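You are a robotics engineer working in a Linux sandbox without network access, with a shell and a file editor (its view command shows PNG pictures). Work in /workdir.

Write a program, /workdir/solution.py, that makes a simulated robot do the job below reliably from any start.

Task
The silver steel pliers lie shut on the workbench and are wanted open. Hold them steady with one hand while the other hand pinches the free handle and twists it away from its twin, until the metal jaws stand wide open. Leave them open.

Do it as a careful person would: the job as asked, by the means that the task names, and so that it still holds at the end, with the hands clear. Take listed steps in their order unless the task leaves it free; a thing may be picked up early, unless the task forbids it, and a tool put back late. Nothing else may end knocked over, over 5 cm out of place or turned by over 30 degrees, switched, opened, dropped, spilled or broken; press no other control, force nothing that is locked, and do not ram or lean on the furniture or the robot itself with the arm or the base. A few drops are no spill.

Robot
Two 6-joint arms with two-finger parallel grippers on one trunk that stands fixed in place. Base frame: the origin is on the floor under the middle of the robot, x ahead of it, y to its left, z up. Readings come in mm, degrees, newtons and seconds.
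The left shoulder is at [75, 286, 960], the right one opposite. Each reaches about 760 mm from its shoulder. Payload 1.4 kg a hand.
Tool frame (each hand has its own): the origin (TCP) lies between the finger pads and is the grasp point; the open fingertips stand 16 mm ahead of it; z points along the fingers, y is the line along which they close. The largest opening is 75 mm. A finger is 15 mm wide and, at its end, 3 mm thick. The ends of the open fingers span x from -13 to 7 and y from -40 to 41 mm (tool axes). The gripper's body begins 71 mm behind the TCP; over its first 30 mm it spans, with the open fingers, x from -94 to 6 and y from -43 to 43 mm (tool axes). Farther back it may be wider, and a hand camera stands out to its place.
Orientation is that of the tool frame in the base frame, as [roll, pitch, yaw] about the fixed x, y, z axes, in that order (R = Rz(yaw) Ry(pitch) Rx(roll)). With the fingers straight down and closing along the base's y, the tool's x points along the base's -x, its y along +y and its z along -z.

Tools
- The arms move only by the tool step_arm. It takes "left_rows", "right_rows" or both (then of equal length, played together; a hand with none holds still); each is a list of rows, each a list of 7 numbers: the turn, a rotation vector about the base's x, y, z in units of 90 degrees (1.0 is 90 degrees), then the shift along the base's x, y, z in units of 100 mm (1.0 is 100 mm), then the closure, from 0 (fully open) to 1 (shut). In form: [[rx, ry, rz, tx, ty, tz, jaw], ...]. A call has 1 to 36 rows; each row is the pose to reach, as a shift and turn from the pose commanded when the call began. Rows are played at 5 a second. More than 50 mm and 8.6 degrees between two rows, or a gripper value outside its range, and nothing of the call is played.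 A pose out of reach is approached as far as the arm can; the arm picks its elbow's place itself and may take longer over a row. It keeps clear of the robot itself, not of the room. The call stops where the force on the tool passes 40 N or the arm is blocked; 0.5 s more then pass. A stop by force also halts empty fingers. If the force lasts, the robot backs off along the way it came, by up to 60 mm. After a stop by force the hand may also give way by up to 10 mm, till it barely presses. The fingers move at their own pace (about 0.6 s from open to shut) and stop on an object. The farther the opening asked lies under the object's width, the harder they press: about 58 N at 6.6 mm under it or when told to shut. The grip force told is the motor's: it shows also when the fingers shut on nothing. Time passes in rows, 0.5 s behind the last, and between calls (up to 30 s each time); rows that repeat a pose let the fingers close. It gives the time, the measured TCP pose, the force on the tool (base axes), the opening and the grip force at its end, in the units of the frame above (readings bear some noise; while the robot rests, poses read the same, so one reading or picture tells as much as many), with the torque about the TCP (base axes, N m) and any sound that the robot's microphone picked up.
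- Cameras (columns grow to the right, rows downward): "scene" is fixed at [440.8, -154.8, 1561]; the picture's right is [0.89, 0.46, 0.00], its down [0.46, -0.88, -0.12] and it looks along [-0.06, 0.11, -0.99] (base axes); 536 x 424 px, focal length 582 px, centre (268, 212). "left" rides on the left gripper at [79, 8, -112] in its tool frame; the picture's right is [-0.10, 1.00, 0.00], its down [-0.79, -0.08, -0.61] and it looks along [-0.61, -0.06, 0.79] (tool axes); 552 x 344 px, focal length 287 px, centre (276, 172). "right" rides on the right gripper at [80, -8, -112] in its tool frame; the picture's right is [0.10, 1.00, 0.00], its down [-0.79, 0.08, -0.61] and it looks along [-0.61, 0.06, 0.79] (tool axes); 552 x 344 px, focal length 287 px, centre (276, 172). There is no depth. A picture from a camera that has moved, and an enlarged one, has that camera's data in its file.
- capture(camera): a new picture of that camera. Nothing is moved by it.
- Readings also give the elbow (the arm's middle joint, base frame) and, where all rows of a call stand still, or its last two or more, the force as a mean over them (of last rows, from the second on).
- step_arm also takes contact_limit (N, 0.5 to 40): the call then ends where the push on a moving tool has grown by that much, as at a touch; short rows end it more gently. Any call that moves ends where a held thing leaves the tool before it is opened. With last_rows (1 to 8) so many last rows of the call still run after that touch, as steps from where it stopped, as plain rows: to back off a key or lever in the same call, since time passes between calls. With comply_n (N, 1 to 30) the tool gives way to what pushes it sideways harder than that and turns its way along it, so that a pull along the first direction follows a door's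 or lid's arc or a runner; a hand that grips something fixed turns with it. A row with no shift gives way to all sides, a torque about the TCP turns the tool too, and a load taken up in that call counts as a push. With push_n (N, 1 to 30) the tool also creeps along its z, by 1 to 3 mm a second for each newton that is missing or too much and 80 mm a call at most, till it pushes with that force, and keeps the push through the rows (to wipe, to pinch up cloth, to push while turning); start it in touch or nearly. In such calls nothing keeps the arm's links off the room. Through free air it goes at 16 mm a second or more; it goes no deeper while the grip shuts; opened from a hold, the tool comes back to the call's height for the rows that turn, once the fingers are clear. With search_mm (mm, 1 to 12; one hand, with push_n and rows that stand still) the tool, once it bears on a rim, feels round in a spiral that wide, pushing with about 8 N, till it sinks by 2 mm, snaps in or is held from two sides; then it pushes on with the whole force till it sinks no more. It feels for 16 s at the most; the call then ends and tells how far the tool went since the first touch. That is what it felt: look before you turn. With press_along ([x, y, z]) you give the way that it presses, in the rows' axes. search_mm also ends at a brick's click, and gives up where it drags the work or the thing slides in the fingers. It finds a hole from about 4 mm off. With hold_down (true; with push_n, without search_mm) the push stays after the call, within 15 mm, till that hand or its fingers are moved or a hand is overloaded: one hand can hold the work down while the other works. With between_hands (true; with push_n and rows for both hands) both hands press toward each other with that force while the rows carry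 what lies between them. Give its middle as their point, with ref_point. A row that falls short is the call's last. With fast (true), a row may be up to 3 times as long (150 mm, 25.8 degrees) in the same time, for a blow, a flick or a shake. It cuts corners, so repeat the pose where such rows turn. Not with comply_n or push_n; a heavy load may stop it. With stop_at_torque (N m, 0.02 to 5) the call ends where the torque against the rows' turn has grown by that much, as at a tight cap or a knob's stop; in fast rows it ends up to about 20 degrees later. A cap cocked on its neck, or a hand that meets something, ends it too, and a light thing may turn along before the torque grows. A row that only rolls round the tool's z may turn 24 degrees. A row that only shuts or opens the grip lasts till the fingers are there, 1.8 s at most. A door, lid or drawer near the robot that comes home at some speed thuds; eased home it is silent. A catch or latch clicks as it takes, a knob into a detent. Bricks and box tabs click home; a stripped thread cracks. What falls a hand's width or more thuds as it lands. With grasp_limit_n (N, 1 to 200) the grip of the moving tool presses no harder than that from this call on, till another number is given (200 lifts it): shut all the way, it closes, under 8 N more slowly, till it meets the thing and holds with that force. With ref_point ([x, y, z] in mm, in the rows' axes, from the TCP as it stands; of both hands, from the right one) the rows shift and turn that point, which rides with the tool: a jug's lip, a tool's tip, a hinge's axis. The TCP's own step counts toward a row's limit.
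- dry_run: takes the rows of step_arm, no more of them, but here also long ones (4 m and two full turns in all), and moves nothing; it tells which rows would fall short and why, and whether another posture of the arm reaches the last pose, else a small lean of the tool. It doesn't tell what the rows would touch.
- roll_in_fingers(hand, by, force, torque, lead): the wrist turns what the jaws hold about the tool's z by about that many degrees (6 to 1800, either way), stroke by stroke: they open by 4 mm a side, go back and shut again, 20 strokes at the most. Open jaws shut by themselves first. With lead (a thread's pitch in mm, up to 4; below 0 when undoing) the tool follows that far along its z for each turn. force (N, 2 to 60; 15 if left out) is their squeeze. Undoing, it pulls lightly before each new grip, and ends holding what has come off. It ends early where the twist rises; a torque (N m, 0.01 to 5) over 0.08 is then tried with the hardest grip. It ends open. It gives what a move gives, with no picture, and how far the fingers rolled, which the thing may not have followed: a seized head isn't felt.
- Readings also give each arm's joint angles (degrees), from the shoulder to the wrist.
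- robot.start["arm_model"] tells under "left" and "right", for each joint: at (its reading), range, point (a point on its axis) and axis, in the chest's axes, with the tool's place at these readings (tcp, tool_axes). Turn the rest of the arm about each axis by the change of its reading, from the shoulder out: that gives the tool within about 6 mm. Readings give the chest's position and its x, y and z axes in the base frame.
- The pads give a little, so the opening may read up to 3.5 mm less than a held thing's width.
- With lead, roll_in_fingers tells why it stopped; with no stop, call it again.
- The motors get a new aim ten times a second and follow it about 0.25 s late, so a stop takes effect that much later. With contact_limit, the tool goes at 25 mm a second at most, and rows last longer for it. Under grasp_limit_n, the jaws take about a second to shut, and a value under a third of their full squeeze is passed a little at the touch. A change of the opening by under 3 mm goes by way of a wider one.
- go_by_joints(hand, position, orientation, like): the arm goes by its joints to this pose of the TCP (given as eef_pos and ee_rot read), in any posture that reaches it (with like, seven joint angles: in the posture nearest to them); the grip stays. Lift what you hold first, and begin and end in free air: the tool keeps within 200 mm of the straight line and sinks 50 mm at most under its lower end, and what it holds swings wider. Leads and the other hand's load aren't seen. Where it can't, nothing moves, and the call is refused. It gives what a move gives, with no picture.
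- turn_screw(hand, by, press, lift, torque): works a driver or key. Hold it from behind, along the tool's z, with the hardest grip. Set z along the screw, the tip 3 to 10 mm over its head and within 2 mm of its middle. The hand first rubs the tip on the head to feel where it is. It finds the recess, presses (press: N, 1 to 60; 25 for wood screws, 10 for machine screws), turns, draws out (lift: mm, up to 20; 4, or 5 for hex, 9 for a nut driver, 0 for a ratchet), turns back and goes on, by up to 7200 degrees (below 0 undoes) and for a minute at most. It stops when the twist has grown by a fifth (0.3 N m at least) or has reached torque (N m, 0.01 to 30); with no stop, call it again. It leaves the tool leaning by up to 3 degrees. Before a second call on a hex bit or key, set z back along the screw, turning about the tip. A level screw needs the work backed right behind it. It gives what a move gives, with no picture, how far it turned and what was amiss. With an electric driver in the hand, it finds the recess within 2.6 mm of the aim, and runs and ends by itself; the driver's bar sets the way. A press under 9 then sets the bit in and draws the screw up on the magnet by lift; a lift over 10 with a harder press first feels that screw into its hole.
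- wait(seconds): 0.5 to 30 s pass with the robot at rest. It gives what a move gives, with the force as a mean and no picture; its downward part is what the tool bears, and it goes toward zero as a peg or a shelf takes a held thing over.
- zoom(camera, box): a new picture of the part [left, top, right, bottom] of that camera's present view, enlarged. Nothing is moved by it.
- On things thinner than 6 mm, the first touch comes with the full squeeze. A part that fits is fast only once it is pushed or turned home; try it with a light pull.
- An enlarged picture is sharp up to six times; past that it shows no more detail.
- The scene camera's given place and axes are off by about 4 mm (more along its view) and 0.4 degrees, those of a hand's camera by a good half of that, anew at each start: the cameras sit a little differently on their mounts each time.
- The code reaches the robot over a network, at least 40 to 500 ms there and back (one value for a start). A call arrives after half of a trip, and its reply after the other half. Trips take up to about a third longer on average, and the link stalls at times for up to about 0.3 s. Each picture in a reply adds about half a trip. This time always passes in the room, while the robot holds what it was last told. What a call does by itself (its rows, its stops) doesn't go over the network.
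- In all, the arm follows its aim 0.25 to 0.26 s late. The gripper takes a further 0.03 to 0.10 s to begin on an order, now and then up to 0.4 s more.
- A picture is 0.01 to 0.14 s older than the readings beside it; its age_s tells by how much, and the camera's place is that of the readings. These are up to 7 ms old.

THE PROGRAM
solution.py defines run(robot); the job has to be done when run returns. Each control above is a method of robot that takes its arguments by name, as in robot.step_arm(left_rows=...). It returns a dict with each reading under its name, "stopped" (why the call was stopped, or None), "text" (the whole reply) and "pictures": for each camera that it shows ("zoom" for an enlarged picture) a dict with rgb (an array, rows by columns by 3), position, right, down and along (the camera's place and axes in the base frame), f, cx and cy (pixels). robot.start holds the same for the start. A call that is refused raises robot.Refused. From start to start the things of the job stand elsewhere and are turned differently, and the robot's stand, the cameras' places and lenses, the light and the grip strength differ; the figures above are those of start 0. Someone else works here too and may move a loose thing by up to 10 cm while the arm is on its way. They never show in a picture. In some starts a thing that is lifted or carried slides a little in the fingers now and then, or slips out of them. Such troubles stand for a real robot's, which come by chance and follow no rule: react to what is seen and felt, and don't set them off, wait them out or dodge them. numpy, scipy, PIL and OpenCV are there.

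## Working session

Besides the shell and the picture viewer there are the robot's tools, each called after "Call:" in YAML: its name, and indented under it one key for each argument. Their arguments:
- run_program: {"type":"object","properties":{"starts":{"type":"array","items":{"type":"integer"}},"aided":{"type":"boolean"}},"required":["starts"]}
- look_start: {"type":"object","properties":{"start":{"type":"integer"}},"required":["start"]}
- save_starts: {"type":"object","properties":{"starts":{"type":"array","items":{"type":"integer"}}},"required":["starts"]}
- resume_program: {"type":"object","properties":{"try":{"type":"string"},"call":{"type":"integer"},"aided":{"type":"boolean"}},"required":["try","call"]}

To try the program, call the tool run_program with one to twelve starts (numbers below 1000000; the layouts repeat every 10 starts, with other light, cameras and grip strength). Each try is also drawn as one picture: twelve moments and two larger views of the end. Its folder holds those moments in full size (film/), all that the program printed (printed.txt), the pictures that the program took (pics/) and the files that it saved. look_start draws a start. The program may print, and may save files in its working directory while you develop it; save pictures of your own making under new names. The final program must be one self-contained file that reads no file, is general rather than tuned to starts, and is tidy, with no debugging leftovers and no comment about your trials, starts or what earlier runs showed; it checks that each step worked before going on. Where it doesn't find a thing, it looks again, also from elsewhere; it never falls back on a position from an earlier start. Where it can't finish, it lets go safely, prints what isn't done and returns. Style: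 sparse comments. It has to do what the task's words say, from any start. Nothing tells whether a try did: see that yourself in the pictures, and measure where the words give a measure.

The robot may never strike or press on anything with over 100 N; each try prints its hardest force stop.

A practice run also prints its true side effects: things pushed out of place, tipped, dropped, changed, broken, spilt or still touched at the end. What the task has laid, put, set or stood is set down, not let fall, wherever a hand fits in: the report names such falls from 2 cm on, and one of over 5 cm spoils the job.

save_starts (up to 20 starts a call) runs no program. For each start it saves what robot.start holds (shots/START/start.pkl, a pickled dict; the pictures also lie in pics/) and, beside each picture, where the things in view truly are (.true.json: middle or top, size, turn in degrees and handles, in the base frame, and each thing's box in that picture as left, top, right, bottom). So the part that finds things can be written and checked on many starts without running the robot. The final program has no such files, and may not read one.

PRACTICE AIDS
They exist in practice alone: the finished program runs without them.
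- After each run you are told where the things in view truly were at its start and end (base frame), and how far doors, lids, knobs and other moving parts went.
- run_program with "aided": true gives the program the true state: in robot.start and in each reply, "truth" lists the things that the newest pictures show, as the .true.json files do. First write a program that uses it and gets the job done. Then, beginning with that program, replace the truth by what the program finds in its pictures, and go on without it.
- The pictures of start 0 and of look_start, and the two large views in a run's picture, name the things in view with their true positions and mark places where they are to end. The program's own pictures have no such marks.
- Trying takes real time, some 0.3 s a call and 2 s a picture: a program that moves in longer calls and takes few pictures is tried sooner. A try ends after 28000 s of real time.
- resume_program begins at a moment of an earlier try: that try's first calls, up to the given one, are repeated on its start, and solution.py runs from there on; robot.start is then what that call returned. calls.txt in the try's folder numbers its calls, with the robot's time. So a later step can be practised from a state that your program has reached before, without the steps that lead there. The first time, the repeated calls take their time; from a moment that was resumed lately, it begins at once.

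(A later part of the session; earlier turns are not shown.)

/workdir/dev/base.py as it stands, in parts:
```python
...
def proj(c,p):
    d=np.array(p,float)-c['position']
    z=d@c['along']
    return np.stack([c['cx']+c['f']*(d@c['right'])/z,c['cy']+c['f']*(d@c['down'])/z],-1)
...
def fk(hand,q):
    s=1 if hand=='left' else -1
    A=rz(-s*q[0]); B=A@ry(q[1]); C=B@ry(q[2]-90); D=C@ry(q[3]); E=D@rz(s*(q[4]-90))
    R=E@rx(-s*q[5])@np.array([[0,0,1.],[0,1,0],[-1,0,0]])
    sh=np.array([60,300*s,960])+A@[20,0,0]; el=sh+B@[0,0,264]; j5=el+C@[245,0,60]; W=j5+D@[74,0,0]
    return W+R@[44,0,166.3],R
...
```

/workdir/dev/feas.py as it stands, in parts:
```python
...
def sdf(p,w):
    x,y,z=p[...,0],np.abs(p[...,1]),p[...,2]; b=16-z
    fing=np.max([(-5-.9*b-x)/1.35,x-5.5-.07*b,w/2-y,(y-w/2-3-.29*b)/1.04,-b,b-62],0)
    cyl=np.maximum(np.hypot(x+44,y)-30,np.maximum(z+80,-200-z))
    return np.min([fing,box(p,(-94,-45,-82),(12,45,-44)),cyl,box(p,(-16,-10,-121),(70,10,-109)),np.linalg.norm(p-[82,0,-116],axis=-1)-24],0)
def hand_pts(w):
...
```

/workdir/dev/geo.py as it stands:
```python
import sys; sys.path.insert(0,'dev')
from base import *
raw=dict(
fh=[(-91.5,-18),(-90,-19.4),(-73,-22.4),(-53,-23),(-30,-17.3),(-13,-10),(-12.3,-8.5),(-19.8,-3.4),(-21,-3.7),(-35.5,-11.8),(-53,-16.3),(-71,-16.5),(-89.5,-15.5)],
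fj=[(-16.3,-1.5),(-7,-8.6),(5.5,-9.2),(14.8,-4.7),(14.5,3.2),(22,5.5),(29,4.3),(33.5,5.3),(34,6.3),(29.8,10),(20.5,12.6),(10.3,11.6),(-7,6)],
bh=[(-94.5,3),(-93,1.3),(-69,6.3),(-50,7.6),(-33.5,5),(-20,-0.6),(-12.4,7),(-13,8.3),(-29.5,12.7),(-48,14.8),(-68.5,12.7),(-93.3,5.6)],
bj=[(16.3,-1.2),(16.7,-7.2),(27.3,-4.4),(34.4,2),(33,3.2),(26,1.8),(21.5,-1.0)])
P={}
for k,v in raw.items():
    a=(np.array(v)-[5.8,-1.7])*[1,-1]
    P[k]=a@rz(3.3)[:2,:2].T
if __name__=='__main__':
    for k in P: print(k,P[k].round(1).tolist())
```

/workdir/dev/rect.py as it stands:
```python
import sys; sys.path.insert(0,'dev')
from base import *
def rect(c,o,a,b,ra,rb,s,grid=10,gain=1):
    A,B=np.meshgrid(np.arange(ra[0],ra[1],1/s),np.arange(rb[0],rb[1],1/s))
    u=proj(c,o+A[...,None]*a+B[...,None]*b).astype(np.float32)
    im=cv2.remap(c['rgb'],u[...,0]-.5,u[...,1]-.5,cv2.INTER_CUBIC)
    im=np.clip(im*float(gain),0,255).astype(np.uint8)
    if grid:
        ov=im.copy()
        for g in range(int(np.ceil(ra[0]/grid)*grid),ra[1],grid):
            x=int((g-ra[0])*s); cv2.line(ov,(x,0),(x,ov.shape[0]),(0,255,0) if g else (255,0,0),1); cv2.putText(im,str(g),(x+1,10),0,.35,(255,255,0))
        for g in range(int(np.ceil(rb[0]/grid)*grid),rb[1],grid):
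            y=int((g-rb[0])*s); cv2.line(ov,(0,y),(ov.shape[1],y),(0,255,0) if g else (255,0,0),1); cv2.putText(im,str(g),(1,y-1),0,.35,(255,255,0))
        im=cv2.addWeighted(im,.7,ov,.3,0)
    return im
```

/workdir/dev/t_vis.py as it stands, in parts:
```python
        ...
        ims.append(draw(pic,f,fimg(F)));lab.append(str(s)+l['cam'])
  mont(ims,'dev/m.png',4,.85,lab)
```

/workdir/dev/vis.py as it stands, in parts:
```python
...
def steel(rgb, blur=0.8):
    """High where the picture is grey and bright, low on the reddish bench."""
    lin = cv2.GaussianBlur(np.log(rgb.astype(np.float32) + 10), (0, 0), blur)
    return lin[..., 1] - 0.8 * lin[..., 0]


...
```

```bash
cd /workdir; cat > dev/aq.py <<'E'
import pickle,numpy as np
import matplotlib
matplotlib.use('Agg')
import matplotlib.pyplot as plt
fig,ax=plt.subplots(4,6,figsize=(18,11))
for s in (0,1):
    D=pickle.load(open(f'runs/008_start{s}/q.pkl','rb'))
    for k,h in enumerate(('left','right')):
        d=[x for x in D if x[0]==h]
        qc=np.array([x[1] for x in d]);qm=np.array([x[2] for x in d]);ja=np.array([x[3] for x in d])[:,[0,1,3,4,5,6]]
        for j in range(6):
            a=ax[s*2+k,j];a.plot(qc[:,j]-qc[11,j],'k-');a.plot(qm[:,j]-qc[11,j],'r.-');a.plot(ja[:,j]-qc[11,j],'b:');a.grid()
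plt.tight_layout();plt.savefig('dev/m.png',dpi=70)
E
python3 dev/aq.py || python3 -c "
import pickle,numpy as np
np.set_printoptions(precision=2,suppress=True,linewidth=170)
for s in (0,1):
    D=pickle.load(open(f'runs/008_start{s}/q.pkl','rb'))
    for x in D: print(x[0][0],x[1][0],x[2]-x[1],x[4])
"
```

```text
l 24.4 [-0.28 -0.84  0.46  0.33 -0.05 -0.07] [-4.9, 2.0, 2.0]
l 24.8 [-0.24 -0.65  0.03  0.65 -0.41 -0.23] [-5.9, 2.9, 0.4]
l 25.2 [-0.29 -0.78  0.34  0.31 -0.53 -0.46] [-5.0, 2.6, 0.4]
l 25.6 [-0.23 -1.08  0.68 -0.01 -0.51 -0.3 ] [-5.5, 2.6, -0.1]
l 26.0 [-0.09 -0.48 -0.03  0.39 -0.05 -0.11] [-2.5, 1.7, 0.0]
l 26.4 [-0.3  -0.43 -0.2   0.61 -0.55 -0.4 ] [-5.4, 3.1, 0.3]
l 26.0 [ 0.03 -0.11 -0.36  0.15 -0.17 -0.08] [2.9, -0.5, 0.4]
l 25.6 [ 0.22  0.26 -0.41 -0.15  0.18  0.28] [3.0, -2.3, 0.2]
l 25.2 [ 0.33  0.59 -0.31 -0.16  0.47  0.1 ] [4.3, -1.6, -0.4]
l 24.8 [ 0.29  0.94 -0.61  0.03  0.7   0.32] [4.8, -3.1, -1.2]
l 24.4 [ 0.24  1.02 -0.16 -0.29  0.38  0.18] [-0.5, -0.8, -1.4]
l 24.0 [0.14 0.58 0.2  0.11 0.21 0.06] [7.4, -5.2, -1.9]
l 23.6 [ 0.27  0.84 -0.   -0.02  0.5   0.28] [8.2, -3.7, -2.7]
l 23.2 [ 0.35  0.88 -0.14 -0.06  0.66  0.18] [5.2, -2.7, -0.4]
l 22.8 [ 0.38  0.81  0.02 -0.49  0.8   0.42] [5.7, -3.0, -0.8]
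l 22.4 [ 0.31  1.07 -0.39 -0.12  0.64  0.33] [6.5, -2.8, -0.4]
l 22.0 [ 0.26  0.87  0.04 -0.17  0.35  0.16] [2.8, -1.4, -1.4]
l 21.599999999999998 [0.27 0.68 0.12 0.14 0.37 0.24] [-3.4, 0.3, -1.0]
l 22.0 [-0.03  0.26  0.44  0.23 -0.02 -0.13] [-2.9, 1.0, -1.2]
l 22.4 [-0.22 -0.2   0.82 -0.24 -0.31 -0.45] [0.0, 0.5, -0.4]
l 22.8 [-0.19 -0.5   0.13  0.23 -0.36 -0.18] [0.8, -0.2, 0.4]
l 23.2 [-0.24 -0.81  0.52 -0.01 -0.51 -0.4 ] [-3.1, 1.0, 0.5]
l 23.6 [-0.1  -0.87  0.5   0.3  -0.18 -0.19] [-5.4, 2.3, 1.5]
l 24.0 [-0.11 -0.69  0.22  0.21 -0.15  0.  ] [-1.8, 1.5, 0.7]
l 27.0 [-0.13 -0.86  0.57  0.37 -0.38 -0.47] [-4.3, 3.5, 1.0]
l 24.0 [ 0.2   0.77  0.62 -0.86  0.55  0.33] [6.9, -3.2, -2.2]
l 21.0 [ 0.11  0.87 -0.14  0.19  0.39  0.26] [-0.1, -0.1, -1.4]
l 24.0 [-0.16 -0.86  0.5   0.19 -0.64 -0.24] [-9.8, 4.4, -0.2]
l 24.0 [-0.18 -0.85  0.46  0.22 -0.65 -0.25] [-5.4, 2.9, 1.0]
r 24.4 [-0.36 -0.63  0.34  0.26 -0.14 -0.06] [-5.9, -3.3, -0.2]
r 24.8 [-0.18 -0.76  0.63 -0.3  -0.11 -0.05] [-6.6, -3.5, -0.3]
r 25.2 [-0.34 -0.67  0.25  0.1  -0.51 -0.31] [-3.7, -3.0, -0.5]
r 25.6 [-0.28 -0.87  0.67  0.09 -0.46 -0.55] [-6.0, -3.7, 0.8]
r 26.0 [-0.26 -0.48 -0.09  0.48 -0.36 -0.36] [-5.9, -3.5, 0.0]
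r 26.4 [-0.21 -0.56 -0.06  0.46 -0.25 -0.14] [-0.8, -0.7, -0.1]
r 26.0 [ 0.03 -0.03 -0.45  0.22  0.16  0.19] [2.0, 0.8, 0.9]
r 25.6 [ 0.1   0.33 -0.2  -0.11  0.04  0.06] [0.4, 1.3, -1.3]
r 25.2 [ 0.25  0.57 -0.05  0.14  0.33  0.27] [1.5, 1.7, -0.5]
r 24.8 [ 0.16  0.93 -0.12 -0.16  0.16  0.1 ] [6.4, 3.3, -0.1]
r 24.4 [ 0.1   0.85  0.12 -0.54  0.12  0.34] [6.5, 3.0, -1.0]
r 24.0 [ 0.18  1.1  -0.2  -0.01  0.26  0.19] [5.4, 3.0, 0.2]
r 23.6 [ 0.2   0.92  0.15 -0.33  0.37  0.5 ] [2.9, 2.2, -0.7]
r 23.2 [ 0.11  1.03 -0.04 -0.44  0.25  0.24] [3.7, 2.0, -1.5]
r 22.8 [ 0.2   0.71  0.36 -0.44  0.35  0.41] [-5.0, -2.0, -0.5]
r 22.4 [ 0.17  0.97  0.05 -0.45  0.15  0.09] [4.7, 2.7, -1.4]
r 22.0 [ 0.15  0.75  0.22 -0.62  0.23  0.36] [3.5, 0.8, -1.1]
r 21.599999999999998 [ 0.15  1.03 -0.21  0.24  0.28  0.21] [1.5, 1.7, -0.6]
r 22.0 [-0.14  0.58  0.31 -0.02 -0.17 -0.23] [0.4, 0.4, -1.0]
r 22.4 [-0.21  0.19  0.18  0.34  0.01 -0.08] [-2.5, -2.0, -0.4]
r 22.8 [-0.36 -0.19  0.43  0.26 -0.46 -0.3 ] [-4.4, -2.9, -1.0]
r 23.2 [-0.28 -0.46 -0.14  0.59 -0.46 -0.45] [-5.8, -2.8, 0.1]
r 23.6 [-0.22 -0.61  0.14  0.15 -0.44 -0.19] [-1.5, -1.4, 1.8]
r 24.0 [-0.23 -0.89  0.57  0.09 -0.36 -0.02] [-4.9, -2.4, 0.0]
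r 27.0 [-0.17 -0.84  0.55  0.16 -0.23 -0.3 ] [-3.6, -1.8, 1.0]
r 24.0 [ 0.08  1.03  0.09 -0.5   0.07  0.12] [6.6, 3.9, -2.4]
r 21.0 [ 0.26  0.8  -0.02 -0.53  0.57  0.36] [4.3, 1.4, -0.3]
r 24.0 [-0.13 -0.91  0.16  0.32 -0.37 -0.19] [-3.7, -2.0, 1.4]
r 24.0 [-0.13 -0.93  0.22  0.28 -0.37 -0.19] [-3.6, -2.6, 1.6]
l 24.4 [-0.4  -0.68  0.28  0.34 -0.04 -0.28] [2.5, -0.3, 1.4]
l 24.8 [-0.35 -0.66  0.21  0.69 -0.42 -0.35] [-7.0, 3.8, 0.0]
l 25.2 [-0.41 -0.75  0.36  0.24 -0.42 -0.2 ] [-6.0, 2.6, -0.3]
l 25.6 [-0.3  -0.38 -0.19  0.66 -0.4  -0.49] [-5.2, 3.5, 0.1]
l 26.0 [-0.23 -0.73  0.26  0.44 -0.09 -0.24] [-6.5, 4.7, -0.3]
l 26.4 [-0.29 -0.25 -0.37  0.77 -0.29 -0.32] [-5.9, 3.7, 0.5]
l 26.0 [-0.04  0.12 -0.43  0.17  0.01  0.03] [2.3, -1.5, 0.1]
l 25.6 [ 0.19  0.49 -0.43 -0.07  0.29  0.42] [4.3, -2.3, 0.6]
l 25.2 [ 0.34  0.98 -1.04  0.29  0.46  0.28] [2.0, -1.7, -1.2]
l 24.8 [ 0.09  0.84  0.06 -0.12 -0.08  0.21] [0.3, -1.1, -2.3]
l 24.4 [ 0.25  0.71  0.34 -0.67  0.33  0.38] [6.6, -3.1, -1.5]
l 24.0 [ 0.2   1.03 -0.29 -0.17  0.26  0.61] [5.5, -3.1, -0.6]
l 23.6 [ 0.26  0.58  0.39 -0.64  0.38  0.49] [5.5, -1.8, -0.1]
l 23.2 [ 0.17  1.01 -0.08 -0.27  0.22  0.38] [4.6, -2.5, -1.7]
l 22.8 [ 0.18  0.88 -0.07 -0.56  0.26  0.13] [5.2, -3.4, -0.4]
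l 22.4 [ 0.31  0.84  0.19 -0.72  0.36  0.53] [5.9, -2.6, -0.9]
l 22.0 [ 0.25  0.88  0.03 -0.47  0.26  0.36] [3.7, -2.0, -1.6]
l 21.599999999999998 [ 0.23  0.84  0.11 -0.55  0.41  0.71] [2.4, -1.2, -1.8]
l 22.0 [ 0.03  0.54  0.32 -0.07  0.08  0.22] [0.1, 0.1, -1.4]
l 22.4 [-0.18  0.24  0.2   0.49 -0.1   0.02] [-3.2, 2.3, -0.2]
l 22.8 [-0.16 -0.22  0.13  0.66 -0.3  -0.2 ] [-4.5, 2.4, 0.0]
l 23.2 [-0.15 -0.57  0.36 -0.14 -0.36 -0.03] [-1.7, 1.3, 0.4]
l 23.6 [-0.16 -0.56  0.2   0.33 -0.34 -0.34] [-7.8, 4.2, 0.3]
l 24.0 [-0.1  -0.76  0.34  0.15 -0.07 -0.26] [-2.7, 2.0, 0.8]
l 27.0 [-0.19 -0.5   0.35  0.54 -0.38 -0.35] [-7.3, 3.8, -0.1]
l 24.0 [ 0.03  1.15 -0.07 -0.27  0.06  0.24] [4.1, -2.1, -1.7]
l 21.0 [ 0.24  0.41  0.77 -1.    0.41  0.54] [9.7, -3.0, -0.6]
l 24.0 [-0.13 -0.87  0.92 -0.17 -0.38 -0.12] [-5.9, 3.8, 0.5]
l 24.0 [-0.13 -0.85  0.88 -0.15 -0.38 -0.12] [-5.1, 2.8, -0.9]
r 24.4 [-0.36 -0.25 -0.47  0.68 -0.12 -0.24] [-1.5, -1.4, 0.2]
r 24.8 [-0.19 -0.66 -0.07  0.21 -0.15 -0.33] [1.6, -1.2, 1.5]
r 25.2 [-0.24 -0.42 -0.21  0.7  -0.48 -0.42] [-9.6, -5.3, 0.8]
r 25.6 [-0.26 -0.65 -0.05  0.31 -0.62 -0.33] [-2.6, -1.7, 0.6]
r 26.0 [-0.24 -0.47  0.03  0.48 -0.55 -0.16] [-5.8, -3.8, 0.7]
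r 26.4 [-0.1  -0.66  0.05  0.36 -0.32 -0.03] [-1.5, -1.1, 1.1]
r 26.0 [ 0.15 -0.22 -0.31  0.18  0.1   0.3 ] [-1.7, -0.7, 0.3]
r 25.6 [ 0.24  0.11 -0.22 -0.1   0.26  0.21] [0.0, 1.0, 0.2]
r 25.2 [ 0.23  0.5  -0.38 -0.4   0.44  0.21] [3.5, 2.2, -0.1]
r 24.8 [ 0.24  0.8   0.05 -0.23  0.34  0.08] [-4.3, -2.2, -1.7]
r 24.4 [ 0.21  0.97 -0.21 -0.51  0.5   0.35] [5.3, 2.9, -0.9]
r 24.0 [ 0.23  0.92 -0.07 -0.7   0.42  0.2 ] [5.8, 3.4, -0.4]
r 23.6 [ 0.09  1.1  -0.16 -0.26  0.21  0.12] [6.4, 2.5, -0.6]
r 23.2 [ 0.21  0.7  -0.03 -0.44  0.33  0.35] [5.7, 3.1, -1.4]
r 22.8 [ 0.22  0.59  0.39 -0.76  0.38  0.17] [6.1, 2.4, -1.4]
r 22.4 [ 0.15  0.55  0.48 -0.47  0.24  0.08] [0.3, -0.4, -2.0]
r 22.0 [ 0.18  0.78  0.08 -0.55  0.34  0.4 ] [4.6, 2.2, -0.2]
r 21.599999999999998 [ 0.13  0.75  0.09 -0.62  0.4   0.26] [10.5, 4.5, -2.2]
r 22.0 [-0.04  0.45  0.19  0.17  0.06 -0.13] [-2.5, -2.1, -1.2]
r 22.4 [-0.27 -0.03  0.75 -0.03 -0.33 -0.43] [-2.7, -1.3, -0.6]
r 22.8 [-0.08 -0.31  0.37  0.36 -0.1  -0.12] [-2.6, -1.7, -1.1]
r 23.2 [-0.03 -0.8   0.78 -0.07 -0.05 -0.4 ] [-2.6, -1.4, 1.3]
r 23.6 [-0.11 -0.92  0.8   0.08 -0.22 -0.29] [-4.6, -1.8, 0.1]
r 24.0 [-0.17 -0.62  0.36  0.26 -0.45 -0.35] [-5.3, -2.7, 0.0]
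r 27.0 [-0.04 -0.69  0.44  0.43 -0.37 -0.47] [-5.9, -3.4, 0.1]
r 24.0 [ 0.31  1.01  0.25 -0.09  0.39  0.39] [1.4, 1.8, -1.3]
r 21.0 [ 0.23  0.66  0.31 -0.88  0.38  0.53] [7.6, 1.8, -0.7]
r 24.0 [-0.14 -1.01  0.66 -0.1  -0.24 -0.1 ] [-6.2, -2.6, 0.3]
r 24.0 [-0.13 -0.98  0.6  -0.07 -0.23 -0.1 ] [-7.3, -3.5, 0.2]Traceback (most recent call last):
  File "/workdir/dev/aq.py", line 2, in <module>
    import matplotlib
ModuleNotFoundError: No module named 'matplotlib'
```

```bash
cd /workdir; python3 -c "
import pickle
s=pickle.load(open('shots/0/start.pkl','rb'))
for h in ('left','right'):
    m=s['arm_model'][h]
    print(m if h=='left' else '')
"; cat dev/mont.py; cat dev/t_vis.py; cat runs/007_start0/calls.txt | head -20; python3 dev/mont.py dev/m.png 3 1 runs/006_start11/pics/*scene*.png runs/006_start12/pics/*scene*.png runs/006_start18/pics/*scene*.png; ls runs/006_start11/pics
```

```text
{'at': [42.47, 13.42, 0.0, 87.75, 78.67, 90.39, 42.25], 'range': [[-148.0, 173.0], [-88.0, 118.0], [0.0, 0.0], [2.0, 175.0], [-88.0, 88.0], [2.0, 178.0], [-118.0, 118.0]], 'point': [[60.0, 300.0, -40.9], [74.7, 286.5, 0.0], [74.7, 286.5, 0.0], [119.9, 245.1, 256.8], [305.8, 75.0, 268.2], [335.1, 48.2, 194.3], [306.2, 74.9, 158.9]], 'axis': [[0.0, 0.0, -1.0], [0.6752, 0.7376, 0.0], [0.0, 0.0, 0.0], [0.6752, 0.7376, 0.0], [0.6752, 0.7376, 0.0], [0.7376, -0.6752, 0.0029], [-0.0068, -0.003, 1.0]], 'slides': [False, False, False, False, False, False, False], 'tcp': [263.1, 75.5, 27.6], 'tool_axes': [[-1.0, 0.0039, -0.0068], [0.0039, 1.0, 0.0031], [0.0068, 0.003, -1.0]]}

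import sys
from PIL import Image, ImageDraw
def mont(paths,out,cols=3,scale=1.0,labels=None):
    ims=[Image.open(p).convert('RGB') if isinstance(p,str) else Image.fromarray(p) for p in paths]
    ims=[i.resize((int(i.width*scale),int(i.height*scale)),Image.LANCZOS) for i in ims]
    w=max(i.width for i in ims);h=max(i.height for i in ims)
    rows=(len(ims)+cols-1)//cols
    M=Image.new('RGB',(w*cols,h*rows))
    d=ImageDraw.Draw(M)
    for k,i in enumerate(ims):
        M.paste(i,((k%cols)*w,(k//cols)*h))
        l=labels[k] if labels else (paths[k] if isinstance(paths[k],str) else str(k))
        d.text(((k%cols)*w+3,(k//cols)*h+3),str(l)[-50:],fill=(255,255,0))
    M.save(out)
if __name__=='__main__':
    mont(sys.argv[4:],sys.argv[1],int(sys.argv[2]),float(sys.argv[3]))
import sys,glob,json; sys.path.insert(0,'dev')
from rect import *; from mont import mont
exec(open('dev/vis.py').read())
def draw(pic,f,img=None):
    im=(pic['rgb'] if img is None else img).copy()
    t,R=f['pose'];uv=proj(pic,t+outline(f['angle'])[0]@R.T)
    for (u,v),g,s in zip(uv,f['good'],f['seen']):
        cv2.circle(im,(int((u-.5)*8),int((v-.5)*8)),8,(0,255,0) if g else (255,0,0) if s else (0,0,255),-1,cv2.LINE_AA,3)
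    return im
def fimg(F): return cv2.cvtColor(np.clip((np.nan_to_num(F,nan=0)-.55)*400,0,255).astype(np.uint8),cv2.COLOR_GRAY2RGB)
def tp(s):
    T={t['name']:t for t in json.load(open(f'shots/{s%10}/pics/000_scene.true.json'))['things']}
    pv=np.array(T['pliers handle']['pivot']);pv[2]=720
    return pv,rz(T['steel pliers']['yaw']+143.2)
if __name__=='__main__':
  ims=[];lab=[]
  for fn in sorted(glob.glob('runs/006_*/log.pkl')):
    s=int(fn.split('start')[1].split('/')[0]); T=tp(s)
    for l in pickle.load(open(fn,'rb')):
        if l['tag'] not in sys.argv[1:]: continue
        pic=l['pic'];F=steel(pic['rgb']);t0=time.time()
        if l['cam']=='scene':
            c=search(pic,F,(np.array([560,0,720.]),np.eye(3)),330,range(0,360,4),(0,),2.0) if l['tag']=='scene' else search(pic,F,T,15,range(-6,7,2),(0,))
            sig=[5,5,.01 if l['tag']=='scene' else 30,.3,.3,5,3]
        else:
            c=search(pic,F,T,40,range(-12,13,2),(0,)); sig=[10,10,15,5,5,5,.1]
        fs=[refine(pic,F,p,a,sig) for p,a,_ in c]; f=max(fs,key=lambda f:f['good'].sum())
        print(s,l['cam'],l['tag'],np.round([x[2]*100 for x in c]),[int(g['good'].sum()) for g in fs],f['seen'].sum(),(f['pose'][0]-T[0])@T[1],np.degrees(logr(T[1].T@f['pose'][1])),round(f['angle'],1),f['std'],round(time.time()-t0,1))
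        ims.append(draw(pic,f,fimg(F)));lab.append(str(s)+l['cam'])
  mont(ims,'dev/m.png',4,.85,lab)
1 2.7 s step_arm
2 7.0 s step_arm
3 7.4 s capture
4 9.2 s step_arm
5 10.7 s step_arm
6 12.3 s step_arm
7 12.7 s capture
8 14.4 s step_arm
9 16.0 s step_arm
10 17.5 s step_arm
11 17.9 s capture
12 19.7 s step_arm
13 21.2 s step_arm
14 21.6 s capture
15 23.6 s step_arm
16 25.2 s step_arm
17 25.6 s capture
18 27.7 s step_arm
19 28.1 s capture
20 30.1 s step_arm
000_left.json
000_left.png
000_right.json
000_right.png
000_scene.json
000_scene.png
002_scene.json
002_scene.png
003_zoom.json
003_zoom.png
005_left.json
005_left.png
008_left.json
008_left.png
009_zoom.json
009_zoom.png
```

View /workdir/dev/m.png

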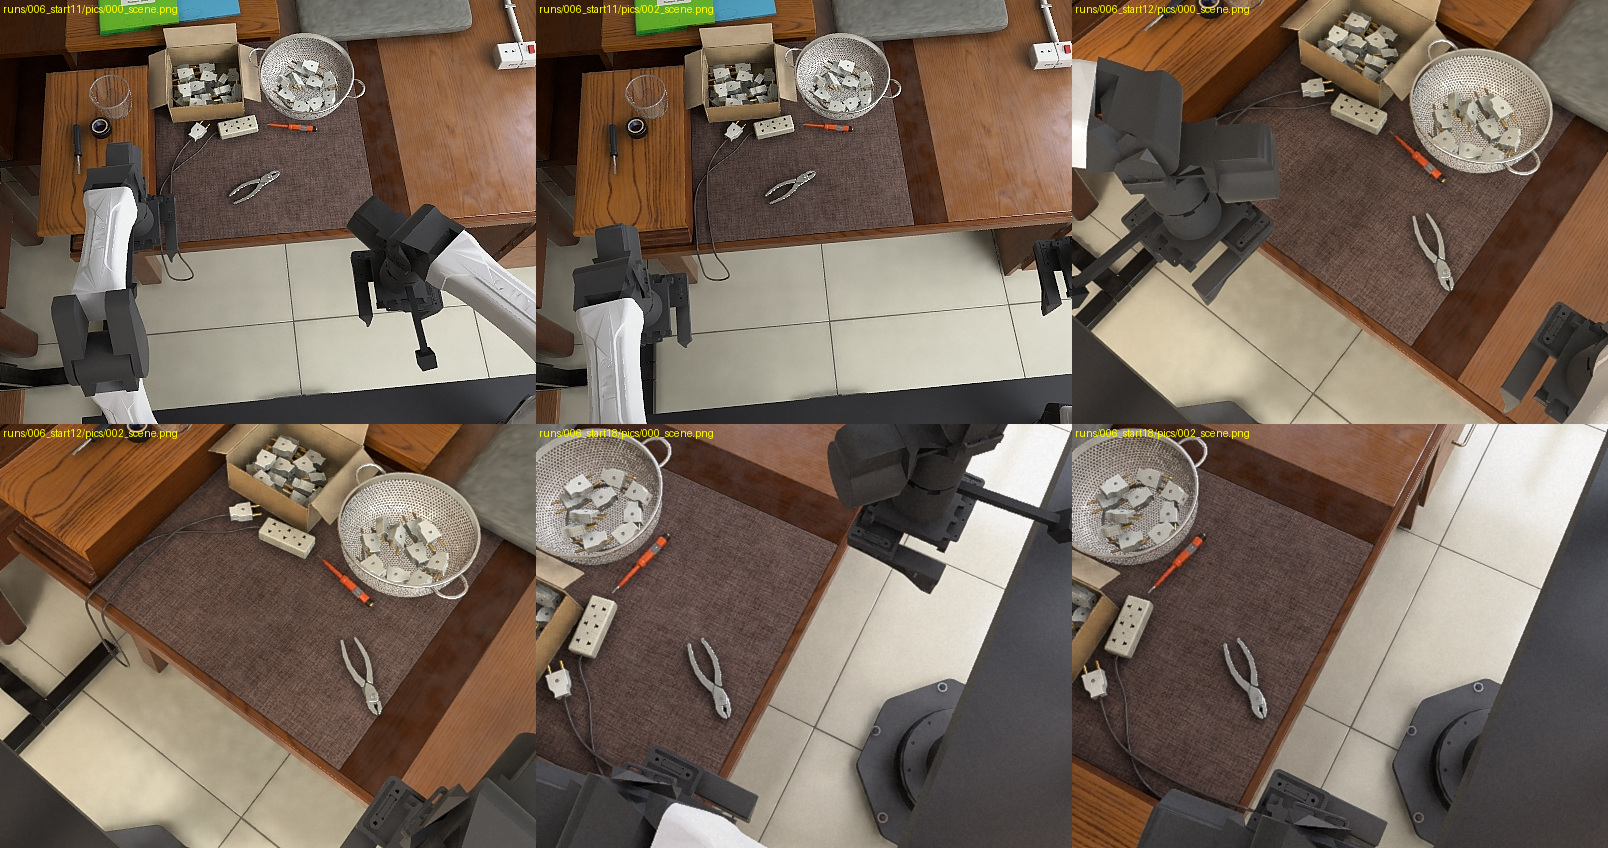

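```bash
cd /workdir; mkdir -p src; cat > src/a_geo.py <<'E'
"""Opens the pliers: the left hand holds one handle while the right swings the other away."""
import itertools

import cv2
import numpy as np
from scipy.spatial.transform import Rotation

SIDE = {'left': 1, 'right': -1}
BENCH = 720.0
FULL = 36.0  # degrees that the hinge allows
WIDE = 31.0
PLAY = np.array([0.2, 0.8, 0.25, 0.3, 0.3, 0.25])  # degrees by which friction holds each joint back


class Trouble(Exception):
    pass


# Poses are 4 x 4 matrices in mm; angles are in degrees.

def frame(place=(0, 0, 0), turn=(0, 0, 0)):
    T = np.eye(4)
    T[:3, :3] = Rotation.from_rotvec(np.array(turn, float), degrees=True).as_matrix()
    T[:3, 3] = place
    return T


def shift(x, y, z):
    return frame((x, y, z))


def rx(a):
    return frame(turn=(a, 0, 0))


def ry(a):
    return frame(turn=(0, a, 0))


def rz(a):
    return frame(turn=(0, 0, a))


def apply(T, points):
    return np.asarray(points) @ T[:3, :3].T + T[:3, 3]


def between(A, B):
    """Shift and turn, in base axes, that take pose A to pose B."""
    return B[:3, 3] - A[:3, 3], Rotation.from_matrix(B[:3, :3] @ A[:3, :3].T).as_rotvec(degrees=True)


def line(A, B, step, turn=7):
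    """Poses from after A up to B."""
    d, w = between(A, B)
    n = max(1, int(np.ceil(max(np.linalg.norm(d) / step, np.linalg.norm(w) / turn))))
    return [frame(A[:3, 3] + d * a, w * a) @ shift(*-A[:3, 3]) @ A for a in np.arange(1, n + 1) / n]


def heading(T):
    return np.degrees(np.arctan2(T[1, 0], T[0, 0]))


inv = np.linalg.inv
DOWN = ry(180)


def joints(hand, T):
    """The six joint angles for tool poses T, and how far the arm has to stretch."""
    s = SIDE[hand]
    x, z = T[..., :3, 0], T[..., :3, 2]
    wrist = T[..., :3, 3] - 166.3 * z - 44 * x - [60, 300 * s, 960]
    swing = np.arctan2(wrist[..., 1], wrist[..., 0])
    cos, sin = np.cos(swing), np.sin(swing)
    pitch = np.arctan2(-z[..., 2], z[..., 0] * cos + z[..., 1] * sin)
    out = np.hypot(wrist[..., 0], wrist[..., 1]) - 20 - 74 * np.cos(pitch)
    up = wrist[..., 2] + 74 * np.sin(pitch)
    span, a, b = np.hypot(out, up), 264, 252.24
    shoulder = np.arctan2(out, up) - np.arccos(np.clip((a * a + span ** 2 - b * b) / (2 * a * span), -1, 1))
    elbow = np.radians(193.76) - np.arccos(np.clip((a * a + b * b - span ** 2) / (2 * a * b), -1, 1))
    sway = np.pi / 2 + s * np.arcsin(np.clip(z[..., 1] * cos - z[..., 0] * sin, -1, 1))
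    under = -np.stack([np.sin(pitch) * cos, np.sin(pitch) * sin, np.cos(pitch)], -1)
    roll = -s * np.arctan2((np.cross(under, x) * z).sum(-1), (under * x).sum(-1))
    return np.degrees(np.stack([-s * swing, shoulder, elbow, pitch - shoulder - elbow + np.pi / 2, sway, roll], -1)), span


def tool_at(hand, q):
    s = SIDE[hand]
    return (shift(60, 300 * s, 960) @ rz(-s * q[0]) @ shift(20, 0, 0) @ ry(q[1]) @ shift(0, 0, 264) @ ry(q[2] - 90)
            @ shift(245, 0, 60) @ ry(q[3]) @ shift(74, 0, 0) @ rz(s * (q[4] - 90)) @ rx(-s * q[5]) @ ry(90)
            @ shift(44, 0, 166.3))


def leeway(hand, T):
    """How far poses T are from the end of the arm's reach; below zero they are beyond it."""
    q, span = joints(hand, T)
    return np.min([(507 - span) / 2, 86 - np.abs(q[..., 3]), 86 - np.abs(q[..., 4] - 90), 116 - np.abs(q[..., 5])], 0)


E
cat > src/b_vis.py <<'E'
# The pliers' frame: origin under the pivot, x toward the jaws, the free handle on the +y side.

TOP = 8.0
MIDDLE = np.array([-45, 0, TOP])
SHAPE = {
    'fixed': ([(-100.1, -10.4), (-98.8, -8.8), (-74.0, -12.2), (-54.9, -12.6), (-38.6, -9.0), (-26.6, -2.9)],
              [(-18.6, -11.2), (-34.4, -16.5), (-53.3, -19.6), (-73.3, -18.7), (-98.7, -12.8), (-100.1, -10.6)],
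              [(10.6, 6.2), (21.6, 3.9), (28.9, -1.9)],
              [(27.4, -3.1), (20.5, -2.1), (16.2, 0.1), (10.5, -0.2)]),
    'free': ([(-26.9, 0.5), (-41.7, 7.5), (-59.8, 11.2), (-77.4, 10.4), (-96.6, 8.2), (-98.3, 10.4),
              (-97.4, 11.9), (-80.0, 16.1), (-59.5, 17.9), (-37.2, 13.7), (-19.2, 7.3)],
             [(-18.1, 2.1), (-13.0, 6.2), (-0.7, 7.6)],
             [(9.1, -4.2), (16.7, -6.3), (23.6, -5.0)],
             [(28.7, -6.5), (24.6, -10.3), (15.5, -13.5), (6.6, -13.3), (-5.0, -10.3)])}
SPINE = {'fixed': ((-98, -77, -57, -38), (-10.9, -15.1, -16.0, -13.0)),
         'free': ((-98, -77, -57, -38), (10.2, 13.3, 14.4, 10.6))}


def edge_points():
    rows = []
    for half, runs in SHAPE.items():
        for corners in map(np.array, runs):
            for a, b in zip(corners, corners[1:]):
                length = np.linalg.norm(b - a)
                n = max(2, round(length / 2))
                t = (b - a) / length
                rows += [[*(a + (b - a) * (i + 0.5) / n), TOP, t[1], -t[0], 0, half == 'free'] for i in range(n)]
    rows = np.array(rows)
    return rows[:, :3], rows[:, 3:6], rows[:, 6] > 0


EDGE, INWARD, FREE = edge_points()


def outline(angle):
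    """Edge points and inward normals of the top faces when the pliers are open by angle."""
    swung = rz(-angle)
    return tuple(np.where(FREE[:, None], apply(swung, a), a) for a in (EDGE, INWARD))


def project(pic, points):
    d = points - np.array(pic['position'])
    depth = np.maximum(d @ pic['along'], 1)
    return np.stack([pic['cx'] + pic['f'] * (d @ pic['right']) / depth,
                     pic['cy'] + pic['f'] * (d @ pic['down']) / depth], -1)


def sample(image, uv):
    uv = np.clip(uv - 0.5, -9, 9000).astype(np.float32)
    return cv2.remap(image, uv[..., 0], uv[..., 1], cv2.INTER_LINEAR, borderMode=cv2.BORDER_CONSTANT, borderValue=np.nan)


def steel(rgb):
    """High where the picture is grey and bright, low on the reddish bench."""
    log = cv2.GaussianBlur(np.log(rgb.astype(np.float32) + 10), (0, 0), 0.8)
    return log[..., 1] - 0.8 * log[..., 0]


def search(pic, guess, span, yaws, angles, cell=1.2, keep=3):
    """The best placings (pose, opening) of the outline in the plane of guess."""
    reach, half, bins = int(106 / cell), int(span / cell), 24
    grid = np.arange(-half - reach, half + reach + 1) * cell
    U, V = np.meshgrid(grid, grid)
    top = sample(pic['steel'], project(pic, apply(guess, np.stack([U, V, np.full_like(U, TOP)], -1))))
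    gx, gy = (np.nan_to_num(cv2.Sobel(top, cv2.CV_32F, *d) / (8 * cell)) for d in ((1, 0), (0, 1)))
    size = np.hypot(gx, gy) + 0.02
    edges = []
    for a in np.arange(bins) * 2 * np.pi / bins:
        facing = (np.maximum(gx * np.cos(a) + gy * np.sin(a), 0) / size).astype(np.float32)
        edges.append(cv2.GaussianBlur(cv2.dilate(facing ** 2, np.ones((3, 3))), (0, 0), 0.8))
    found = []
    side = 2 * half + 1
    for angle, yaw in itertools.product(angles, yaws):
        points, normals = (apply(rz(yaw), a[::2]) for a in outline(angle))
        cells = np.round(points[:, :2] / cell).astype(int) + reach
        kinds = np.round(np.arctan2(normals[:, 1], normals[:, 0]) * bins / (2 * np.pi)).astype(int) % bins
        score = np.zeros((side, side), np.float32)
        for (i, j), k in zip(cells, kinds):
            score += edges[k][j:j + side, i:i + side]
        j, i = np.unravel_index(score.argmax(), score.shape)
        found.append(np.array([score[j, i], (i - half) * cell, (j - half) * cell, yaw, angle]))
    best = []
    for f in sorted(found, key=lambda f: -f[0]):
        if len(best) < keep and all((np.abs(f - b)[1:] > [8, 8, 12, 8]).any() for b in best):
            best.append(f)
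    return [(guess @ shift(u, v, 0) @ rz(yaw), angle) for _, u, v, yaw, angle in best]


class Fit:
    """Pose and opening fitted to a picture's edges; sigma is how far each of the seven may stray."""

    def __init__(self, pic, guess, angle, sigma):
        def placed(x):
            return guess @ frame(MIDDLE + x[:3], x[3:6]) @ shift(*-MIDDLE)

        def pixels(x, inward=0, onward=0):
            points, normals = outline(angle + x[6])
            return project(pic, apply(placed(x), points + inward * normals + onward * np.cross(normals, [0, 0, 1])))

        x = np.zeros(8)  # the last is by how many pixels glare and blur widen the steel
        sigma = np.r_[sigma, 0.7]
        for reach in (3.0, 2.5, 2.0, 1.5, 1.2, 1.0, 1.0):
            uv = pixels(x)
            along = pixels(x, onward=1) - uv
            normal = np.c_[along[:, 1], -along[:, 0]] / (np.linalg.norm(along, axis=1)[:, None] + 1e-9)
            scale = ((pixels(x, inward=1) - uv) * normal).sum(1)
            normal *= np.sign(scale)[:, None]
            px = np.maximum(np.abs(scale), 1.2)
            s = np.arange(-reach - 1, reach + 1.01, 0.1)
            sums = np.cumsum(sample(pic['steel'], uv[:, None] + normal[:, None] * (px[:, None] * s - x[7])[..., None]), 1)
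            step = (sums[:, 20:] - 2 * sums[:, 10:-10] + sums[:, :-20]) / 10
            seen = np.isfinite(step).all(1)
            step, s = np.nan_to_num(step), s[10:-10] + 0.05
            k = (step * (1 - 0.15 * (s / reach) ** 2)).argmax(1)
            height, error = step[np.arange(len(k)), k], s[k] * px
            J = np.stack([((pixels(x + 0.1 * e) - uv) * normal).sum(1) / 0.1 for e in np.eye(8)], 1)
            J[:, 7] = -1
            trust = seen * np.clip((height - 0.02) / 0.04, 0, 1) / (0.4 * px) ** 2
            d = np.zeros(8)
            for _ in range(5):
                w = trust / (1 + ((error - J @ d) / (0.5 * reach * px)) ** 2) ** 2
                d = np.linalg.solve(J.T @ (J * w[:, None]) + np.diag(sigma ** -2.0), J.T @ (w * error) - x / sigma ** 2)
            x += d
        self.pose, self.angle = placed(x), angle + x[6]
        self.seen = seen
        self.good = seen & (height > 0.035) & (np.abs(error - J @ d) < 0.5 * px)

    def sure(self):
        return self.good.sum() >= max(60, 0.55 * self.seen.sum())


def best_fit(pic, placings, sigma):
    return max((Fit(pic, pose, angle, sigma) for pose, angle in placings), key=lambda fit: fit.good.sum())


E
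cat > src/c_arm.py <<'E'
def box(*spans):
    return np.array(list(itertools.product(*spans)), float)


def hand_parts(gap):
    """Convex pieces of a hand in its tool frame: fingers, body, motor, camera stalk, camera."""
    finger = np.array([(x, y, 16 - back) for back in (0, 60)
                       for x in (-5 - 0.9 * back, 5.5 + 0.07 * back) for y in (gap / 2, gap / 2 + 3 + 0.29 * back)])
    return [finger, finger * [1, -1, 1], box((-94, 12), (-45, 45), (-82, -44)), box((-74, -14), (-30, 30), (-200, -80)),
            box((-16, 70), (-8, 8), (-120, -110)), box((68, 96), (-20, 20), (-130, -100))]


class Arms:
    """The robot's moves and pictures, with the poses last commanded."""

    def __init__(self, robot):
        self.robot = robot
        self.now = robot.start
        self.aim = {hand: self.tool(hand) for hand in SIDE}
        self.gap = {hand: self.width(hand) for hand in SIDE}

    def tool(self, hand):
        turn = Rotation.from_euler('xyz', self.now[hand + '_ee_rot'], degrees=True).as_rotvec(degrees=True)
        return frame(self.now[hand + '_eef_pos'], turn)

    def width(self, hand):
        return self.now[hand + '_width']

    def play(self, hand, path, step=30, rest=1):
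        poses = [T for A, B in zip([self.aim[hand]] + path, path) for T in line(A, B, step)]
        poses += poses[-1:] * rest
        jaw = float(np.clip(1 - self.gap[hand] / 75, 0, 1))
        for i in range(0, len(poses), 36):
            part = poses[i:i + 36]
            moves = [between(self.aim[hand], T) for T in part]
            self.now = self.robot.step_arm(**{hand + '_rows': [(w / 90).tolist() + (d / 100).tolist() + [jaw] for d, w in moves]})
            if self.now['stopped']:
                self.aim[hand] = self.tool(hand)
                raise Trouble(f"the {hand} hand was stopped: {self.now['stopped']}")
            self.aim[hand] = part[-1]

    def follow(self, hand, path, step=15):
        """Follows a path with each joint commanded ahead by what its friction holds back."""
        at = joints(hand, self.tool(hand))[0]
        lead = np.clip(joints(hand, self.aim[hand])[0] - at, -3 * PLAY, 3 * PLAY)
        poses = []
        for q in joints(hand, np.array(path))[0]:
            way = np.sign(q - at) * (np.abs(q - at) > 0.1)
            lead = np.where(way == 0, lead, way * np.maximum(way * lead, PLAY))
            at = np.where(way == 0, at, q)
            poses.append(tool_at(hand, at + lead))
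        self.play(hand, poses, step)

    def glide(self, hand, goal, step=10, within=None):
        """Goes straight to goal and, if asked, corrects till it is that near."""
        for _ in range(4):
            self.follow(hand, line(self.tool(hand), goal, step), 1.5 * step)
            if within is None or np.linalg.norm(between(self.tool(hand), goal)[0]) < within:
                return

    def travel(self, hand, goal):
        """A long move by the joints that never sinks below its lower end."""
        start = self.tool(hand)
        a, b = joints(hand, start)[0], joints(hand, goal)[0]
        path = [tool_at(hand, q) for q in np.linspace(a, b, int(np.abs(b - a).max() / 4) + 2)[1:]]
        for T in path:
            T[2, 3] = max(T[2, 3], min(start[2, 3], goal[2, 3]))
        self.play(hand, path, 45, rest=2)

    def fingers(self, hand, gap):
        self.gap[hand] = gap
        self.play(hand, [self.aim[hand]], rest=4)

    def picture(self, camera, region=None):
        if region is None:
            pic = self.robot.capture(camera=camera)['pictures'][camera]
        else:
            pic = self.robot.zoom(camera=camera, box=region)['pictures']['zoom']
        hidden = np.zeros(pic['rgb'].shape[:2], np.uint8)
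        for hand in SIDE:
            own = hand == camera
            slack = box(*[(-1, 1)] * 3) * (1.5 if own else 4)
            for part in hand_parts(self.width(hand))[:3 if own else None]:
                points = apply(self.tool(hand), (part[:, None] + slack).reshape(-1, 3))
                points = points[(points - pic['position']) @ pic['along'] > 10]
                if len(points) > 2:
                    cv2.fillConvexPoly(hidden, cv2.convexHull(np.clip(project(pic, points), -2e4, 2e4).astype(np.int32)), 1)
        return dict(pic, steel=np.where(hidden, np.float32('nan'), steel(pic['rgb'])))


E
cat > dev/lib.py <<'E'
import sys,pickle,time,glob,json
sys.path.insert(0,'/workdir/dev')
for _f in sorted(glob.glob('/workdir/src/[a-d]_*.py')): exec(compile(open(_f).read(),_f,'exec'))
np.set_printoptions(precision=1,suppress=True,linewidth=170)
from mont import mont
def draw(pic,f,img=None):
    im=np.ascontiguousarray(pic['rgb'] if img is None else img).copy()
    uv=project(pic,apply(f['pose'],outline(f['angle'])[0]))
    for (u,v),g,s in zip(np.clip(uv,-1e4,1e4),f['good'],f['seen']):
        cv2.circle(im,(int((u-.5)*8),int((v-.5)*8)),6,(0,255,0) if g else (255,0,0) if s else (0,0,255),-1,cv2.LINE_AA,3)
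    return im
def fimg(F): return cv2.cvtColor(np.clip((np.nan_to_num(F,nan=0)-.55)*400,0,255).astype(np.uint8),cv2.COLOR_GRAY2RGB)
E
python3 - <<'E'
import sys; sys.path.insert(0,'dev')
from lib import *
import base
rng=np.random.default_rng(0)
for h in SIDE:
    q=np.array([24,52,66,40,85,-10.])+rng.normal(size=6)*10
    T=tool_at(h,q);p,R=base.fk(h,q)
    print(np.abs(T[:3,3]-p).max(),np.abs(T[:3,:3]-R).max(),joints(h,T)[0]-q)
print(DOWN)
E
```

```text
1.4210854715202004e-14 2.220446049250313e-16 [ 0. -0. -0.  0.  0.  0.]
5.684341886080802e-14 2.220446049250313e-16 [-0. -0. -0.  0. -0. -0.]
[[-1.  0.  0.  0.]
 [ 0.  1.  0.  0.]
 [-0.  0. -1.  0.]
 [ 0.  0.  0.  1.]]
```

```bash
cd /workdir; cat > src/d_plan.py <<'E'
GAP = 20  # the fingers' opening over a handle that lies on the bench


def on_handle(half, u):
    us, vs = SPINE[half]
    slope = (np.interp(u + 6, us, vs) - np.interp(u - 6, us, vs)) / 12
    return shift(u, np.interp(u, us, vs), 0) @ rz(np.degrees(np.arctan(slope)))


def grip(half, u, flip, lean, tilt=0, skew=0):
    """Tool pose, in that half's frame, with the fingertips on the bench astride its handle."""
    rise = (GAP / 2 + 3) * abs(np.sin(np.radians(tilt)))
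    return (on_handle(half, u) @ shift(0, 0, rise) @ rz(skew + flip) @ rx(tilt) @ DOWN @ ry(lean)
            @ shift(-5.5 if lean < 0 else 5, 0, -16))


# The holder raises the handles a little, so that the puller can lean far out and keep clear of it.
HOLD = grip('fixed', -54, 180, -38)
RAISED = shift(29, 0, 6) @ rx(5) @ ry(8) @ shift(-29, 0, 0)
PULL = on_handle('free', -86) @ shift(0, 0, 4) @ rx(-50) @ rz(180) @ DOWN @ ry(15) @ shift(2, 0, -5)
PULL_GAP = 26


def room_to_open(X):
    """The leeway that both arms have to open pliers lying at poses X."""
    holder = [X @ HOLD, X @ RAISED @ HOLD]
    puller = [X @ RAISED @ P for P in (PULL, PULL @ shift(0, 0, -40), rz(-FULL) @ PULL)]
    return np.min([leeway('left', T) for T in holder] + [leeway('right', T) for T in puller], 0)


E
cat > dev/t1.py <<'E'
from lib import *
from feas import sdf,hand_pts
def place(x,y,h): return shift(x,y,BENCH)@rz(h)@shift(45,0,0)
for x in (520,545,570):
    print('x',x,'  headings',list(range(90,180,10)))
    for y in range(-100,101,25):
        print(f'{y:5d}',np.array([room_to_open(place(x,y,h)) for h in range(90,180,10)]).round().astype(int))
X=place(570,-20,128)@RAISED
H=X@HOLD
print('q hold',joints('left',H))
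for P in (PULL@shift(0,0,-100),PULL@shift(0,0,-40),PULL,rz(-36)@PULL,rz(-36)@PULL@shift(0,0,-40)):
    T=X@P; hp=hand_pts(26);w=apply(T,hp); far=hp[:,2]<-25
    d=sdf(apply(inv(H),w),6); d2=sdf(apply(inv(T),apply(H,hand_pts(6))),26)
    print(joints('right',T),'clear',d[far].min().round(),d2[far].min().round(),d.min().round(),'mat',w[far,2].min().round()-720,w[:,2].min().round()-720)
print('holder mat',apply(H,hand_pts(6))[far,2].min()-720,apply(H,hand_pts(6))[:,2].min()-720, 'flat',apply(place(570,-20,128)@HOLD,hand_pts(6))[far,2].min()-720)
E
python3 dev/t1.py
```

```text
x 520   headings [90, 100, 110, 120, 130, 140, 150, 160, 170]
 -100 [-12   0   5   9  12  13  11  -9 -29]
  -75 [-16  -1  11  17  20  21  11  -8 -29]
  -50 [-19  -5   8  19  27  29  11  -8 -29]
  -25 [-22  -8   5  17  27  28   9 -10 -30]
    0 [-26 -10   3  14  24  26   7 -12 -31]
   25 [-28 -13   0  12  22  23   5 -14 -33]
   50 [-31 -16  -2  10  20  20   2 -17 -36]
   75 [-34 -18  -4   7  18  16  -2 -21 -40]
  100 [-36 -20  -6   5  16  11  -6 -25 -44]
x 545   headings [90, 100, 110, 120, 130, 140, 150, 160, 170]
 -100 [-18 -11  -5  -1   2   4  -2 -22 -41]
  -75 [-13  -4   2   7  10  11  -1 -21 -41]
  -50 [-17  -3   8  13  17  17  -2 -21 -42]
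  -25 [-20  -5   7  18  23  15  -3 -22 -42]
    0 [-23  -8   4  15  26  14  -5 -24 -44]
   25 [-25 -11   2  13  23  11  -7 -26 -46]
   50 [-28 -13   0  11  21   8 -10 -29 -48]
   75 [-31 -15  -2   9  19   4 -14 -33 -52]
  100 [-33 -18  -4   7  15  -1 -18 -36 -55]
x 570   headings [90, 100, 110, 120, 130, 140, 150, 160, 170]
 -100 [-29 -21 -15 -11  -8  -6 -14 -34 -54]
  -75 [-23 -15  -9  -4  -1   1 -14 -34 -54]
  -50 [-18  -9  -3   2   6   4 -15 -34 -54]
  -25 [-17  -4   3   8  12   3 -16 -35 -55]
    0 [-20  -6   6  14  18   1 -17 -36 -56]
   25 [-23  -8   4  15  16  -1 -20 -39 -58]
   50 [-25 -11   2  12  12  -4 -22 -41 -60]
   75 [-28 -13   0  11   8  -8 -26 -45 -64]
  100 [-30 -15  -2   9   4 -12 -30 -48 -67]
q hold (array([ 26.5,  64.4,  68.2,   4.6,  72.3, -10. ]), np.float64(459.1816236052306))
(array([ 6.7, 49.5, 84.2, 17.4, 55.7, 49.8]), np.float64(421.82815029308733)) clear 69.0 44.0 53.0 mat 98.0 80.0
(array([10.6, 59.6, 76. , 13.3, 57.7, 53.8]), np.float64(442.0293871071427)) clear 27.0 27.0 27.0 mat 54.0 37.0
(array([13. , 67.2, 68. , 12.4, 58.9, 56.2]), np.float64(459.500947847312)) clear 21.0 18.0 10.0 mat 25.0 8.0
(array([ 21.1,  49.5, 115.3, -33.2,  88.9,  89.7]), np.float64(326.49551694888896)) clear 39.0 35.0 39.0 mat 26.0 9.0
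(array([ 21. ,  41. , 124.4, -33.8,  88.8,  89.6]), np.float64(293.73248191176856)) clear 68.0 37.0 50.0 mat 53.0 35.0
holder mat 33.18187271896909 15.545602580127934 flat 33.52115026502668
```

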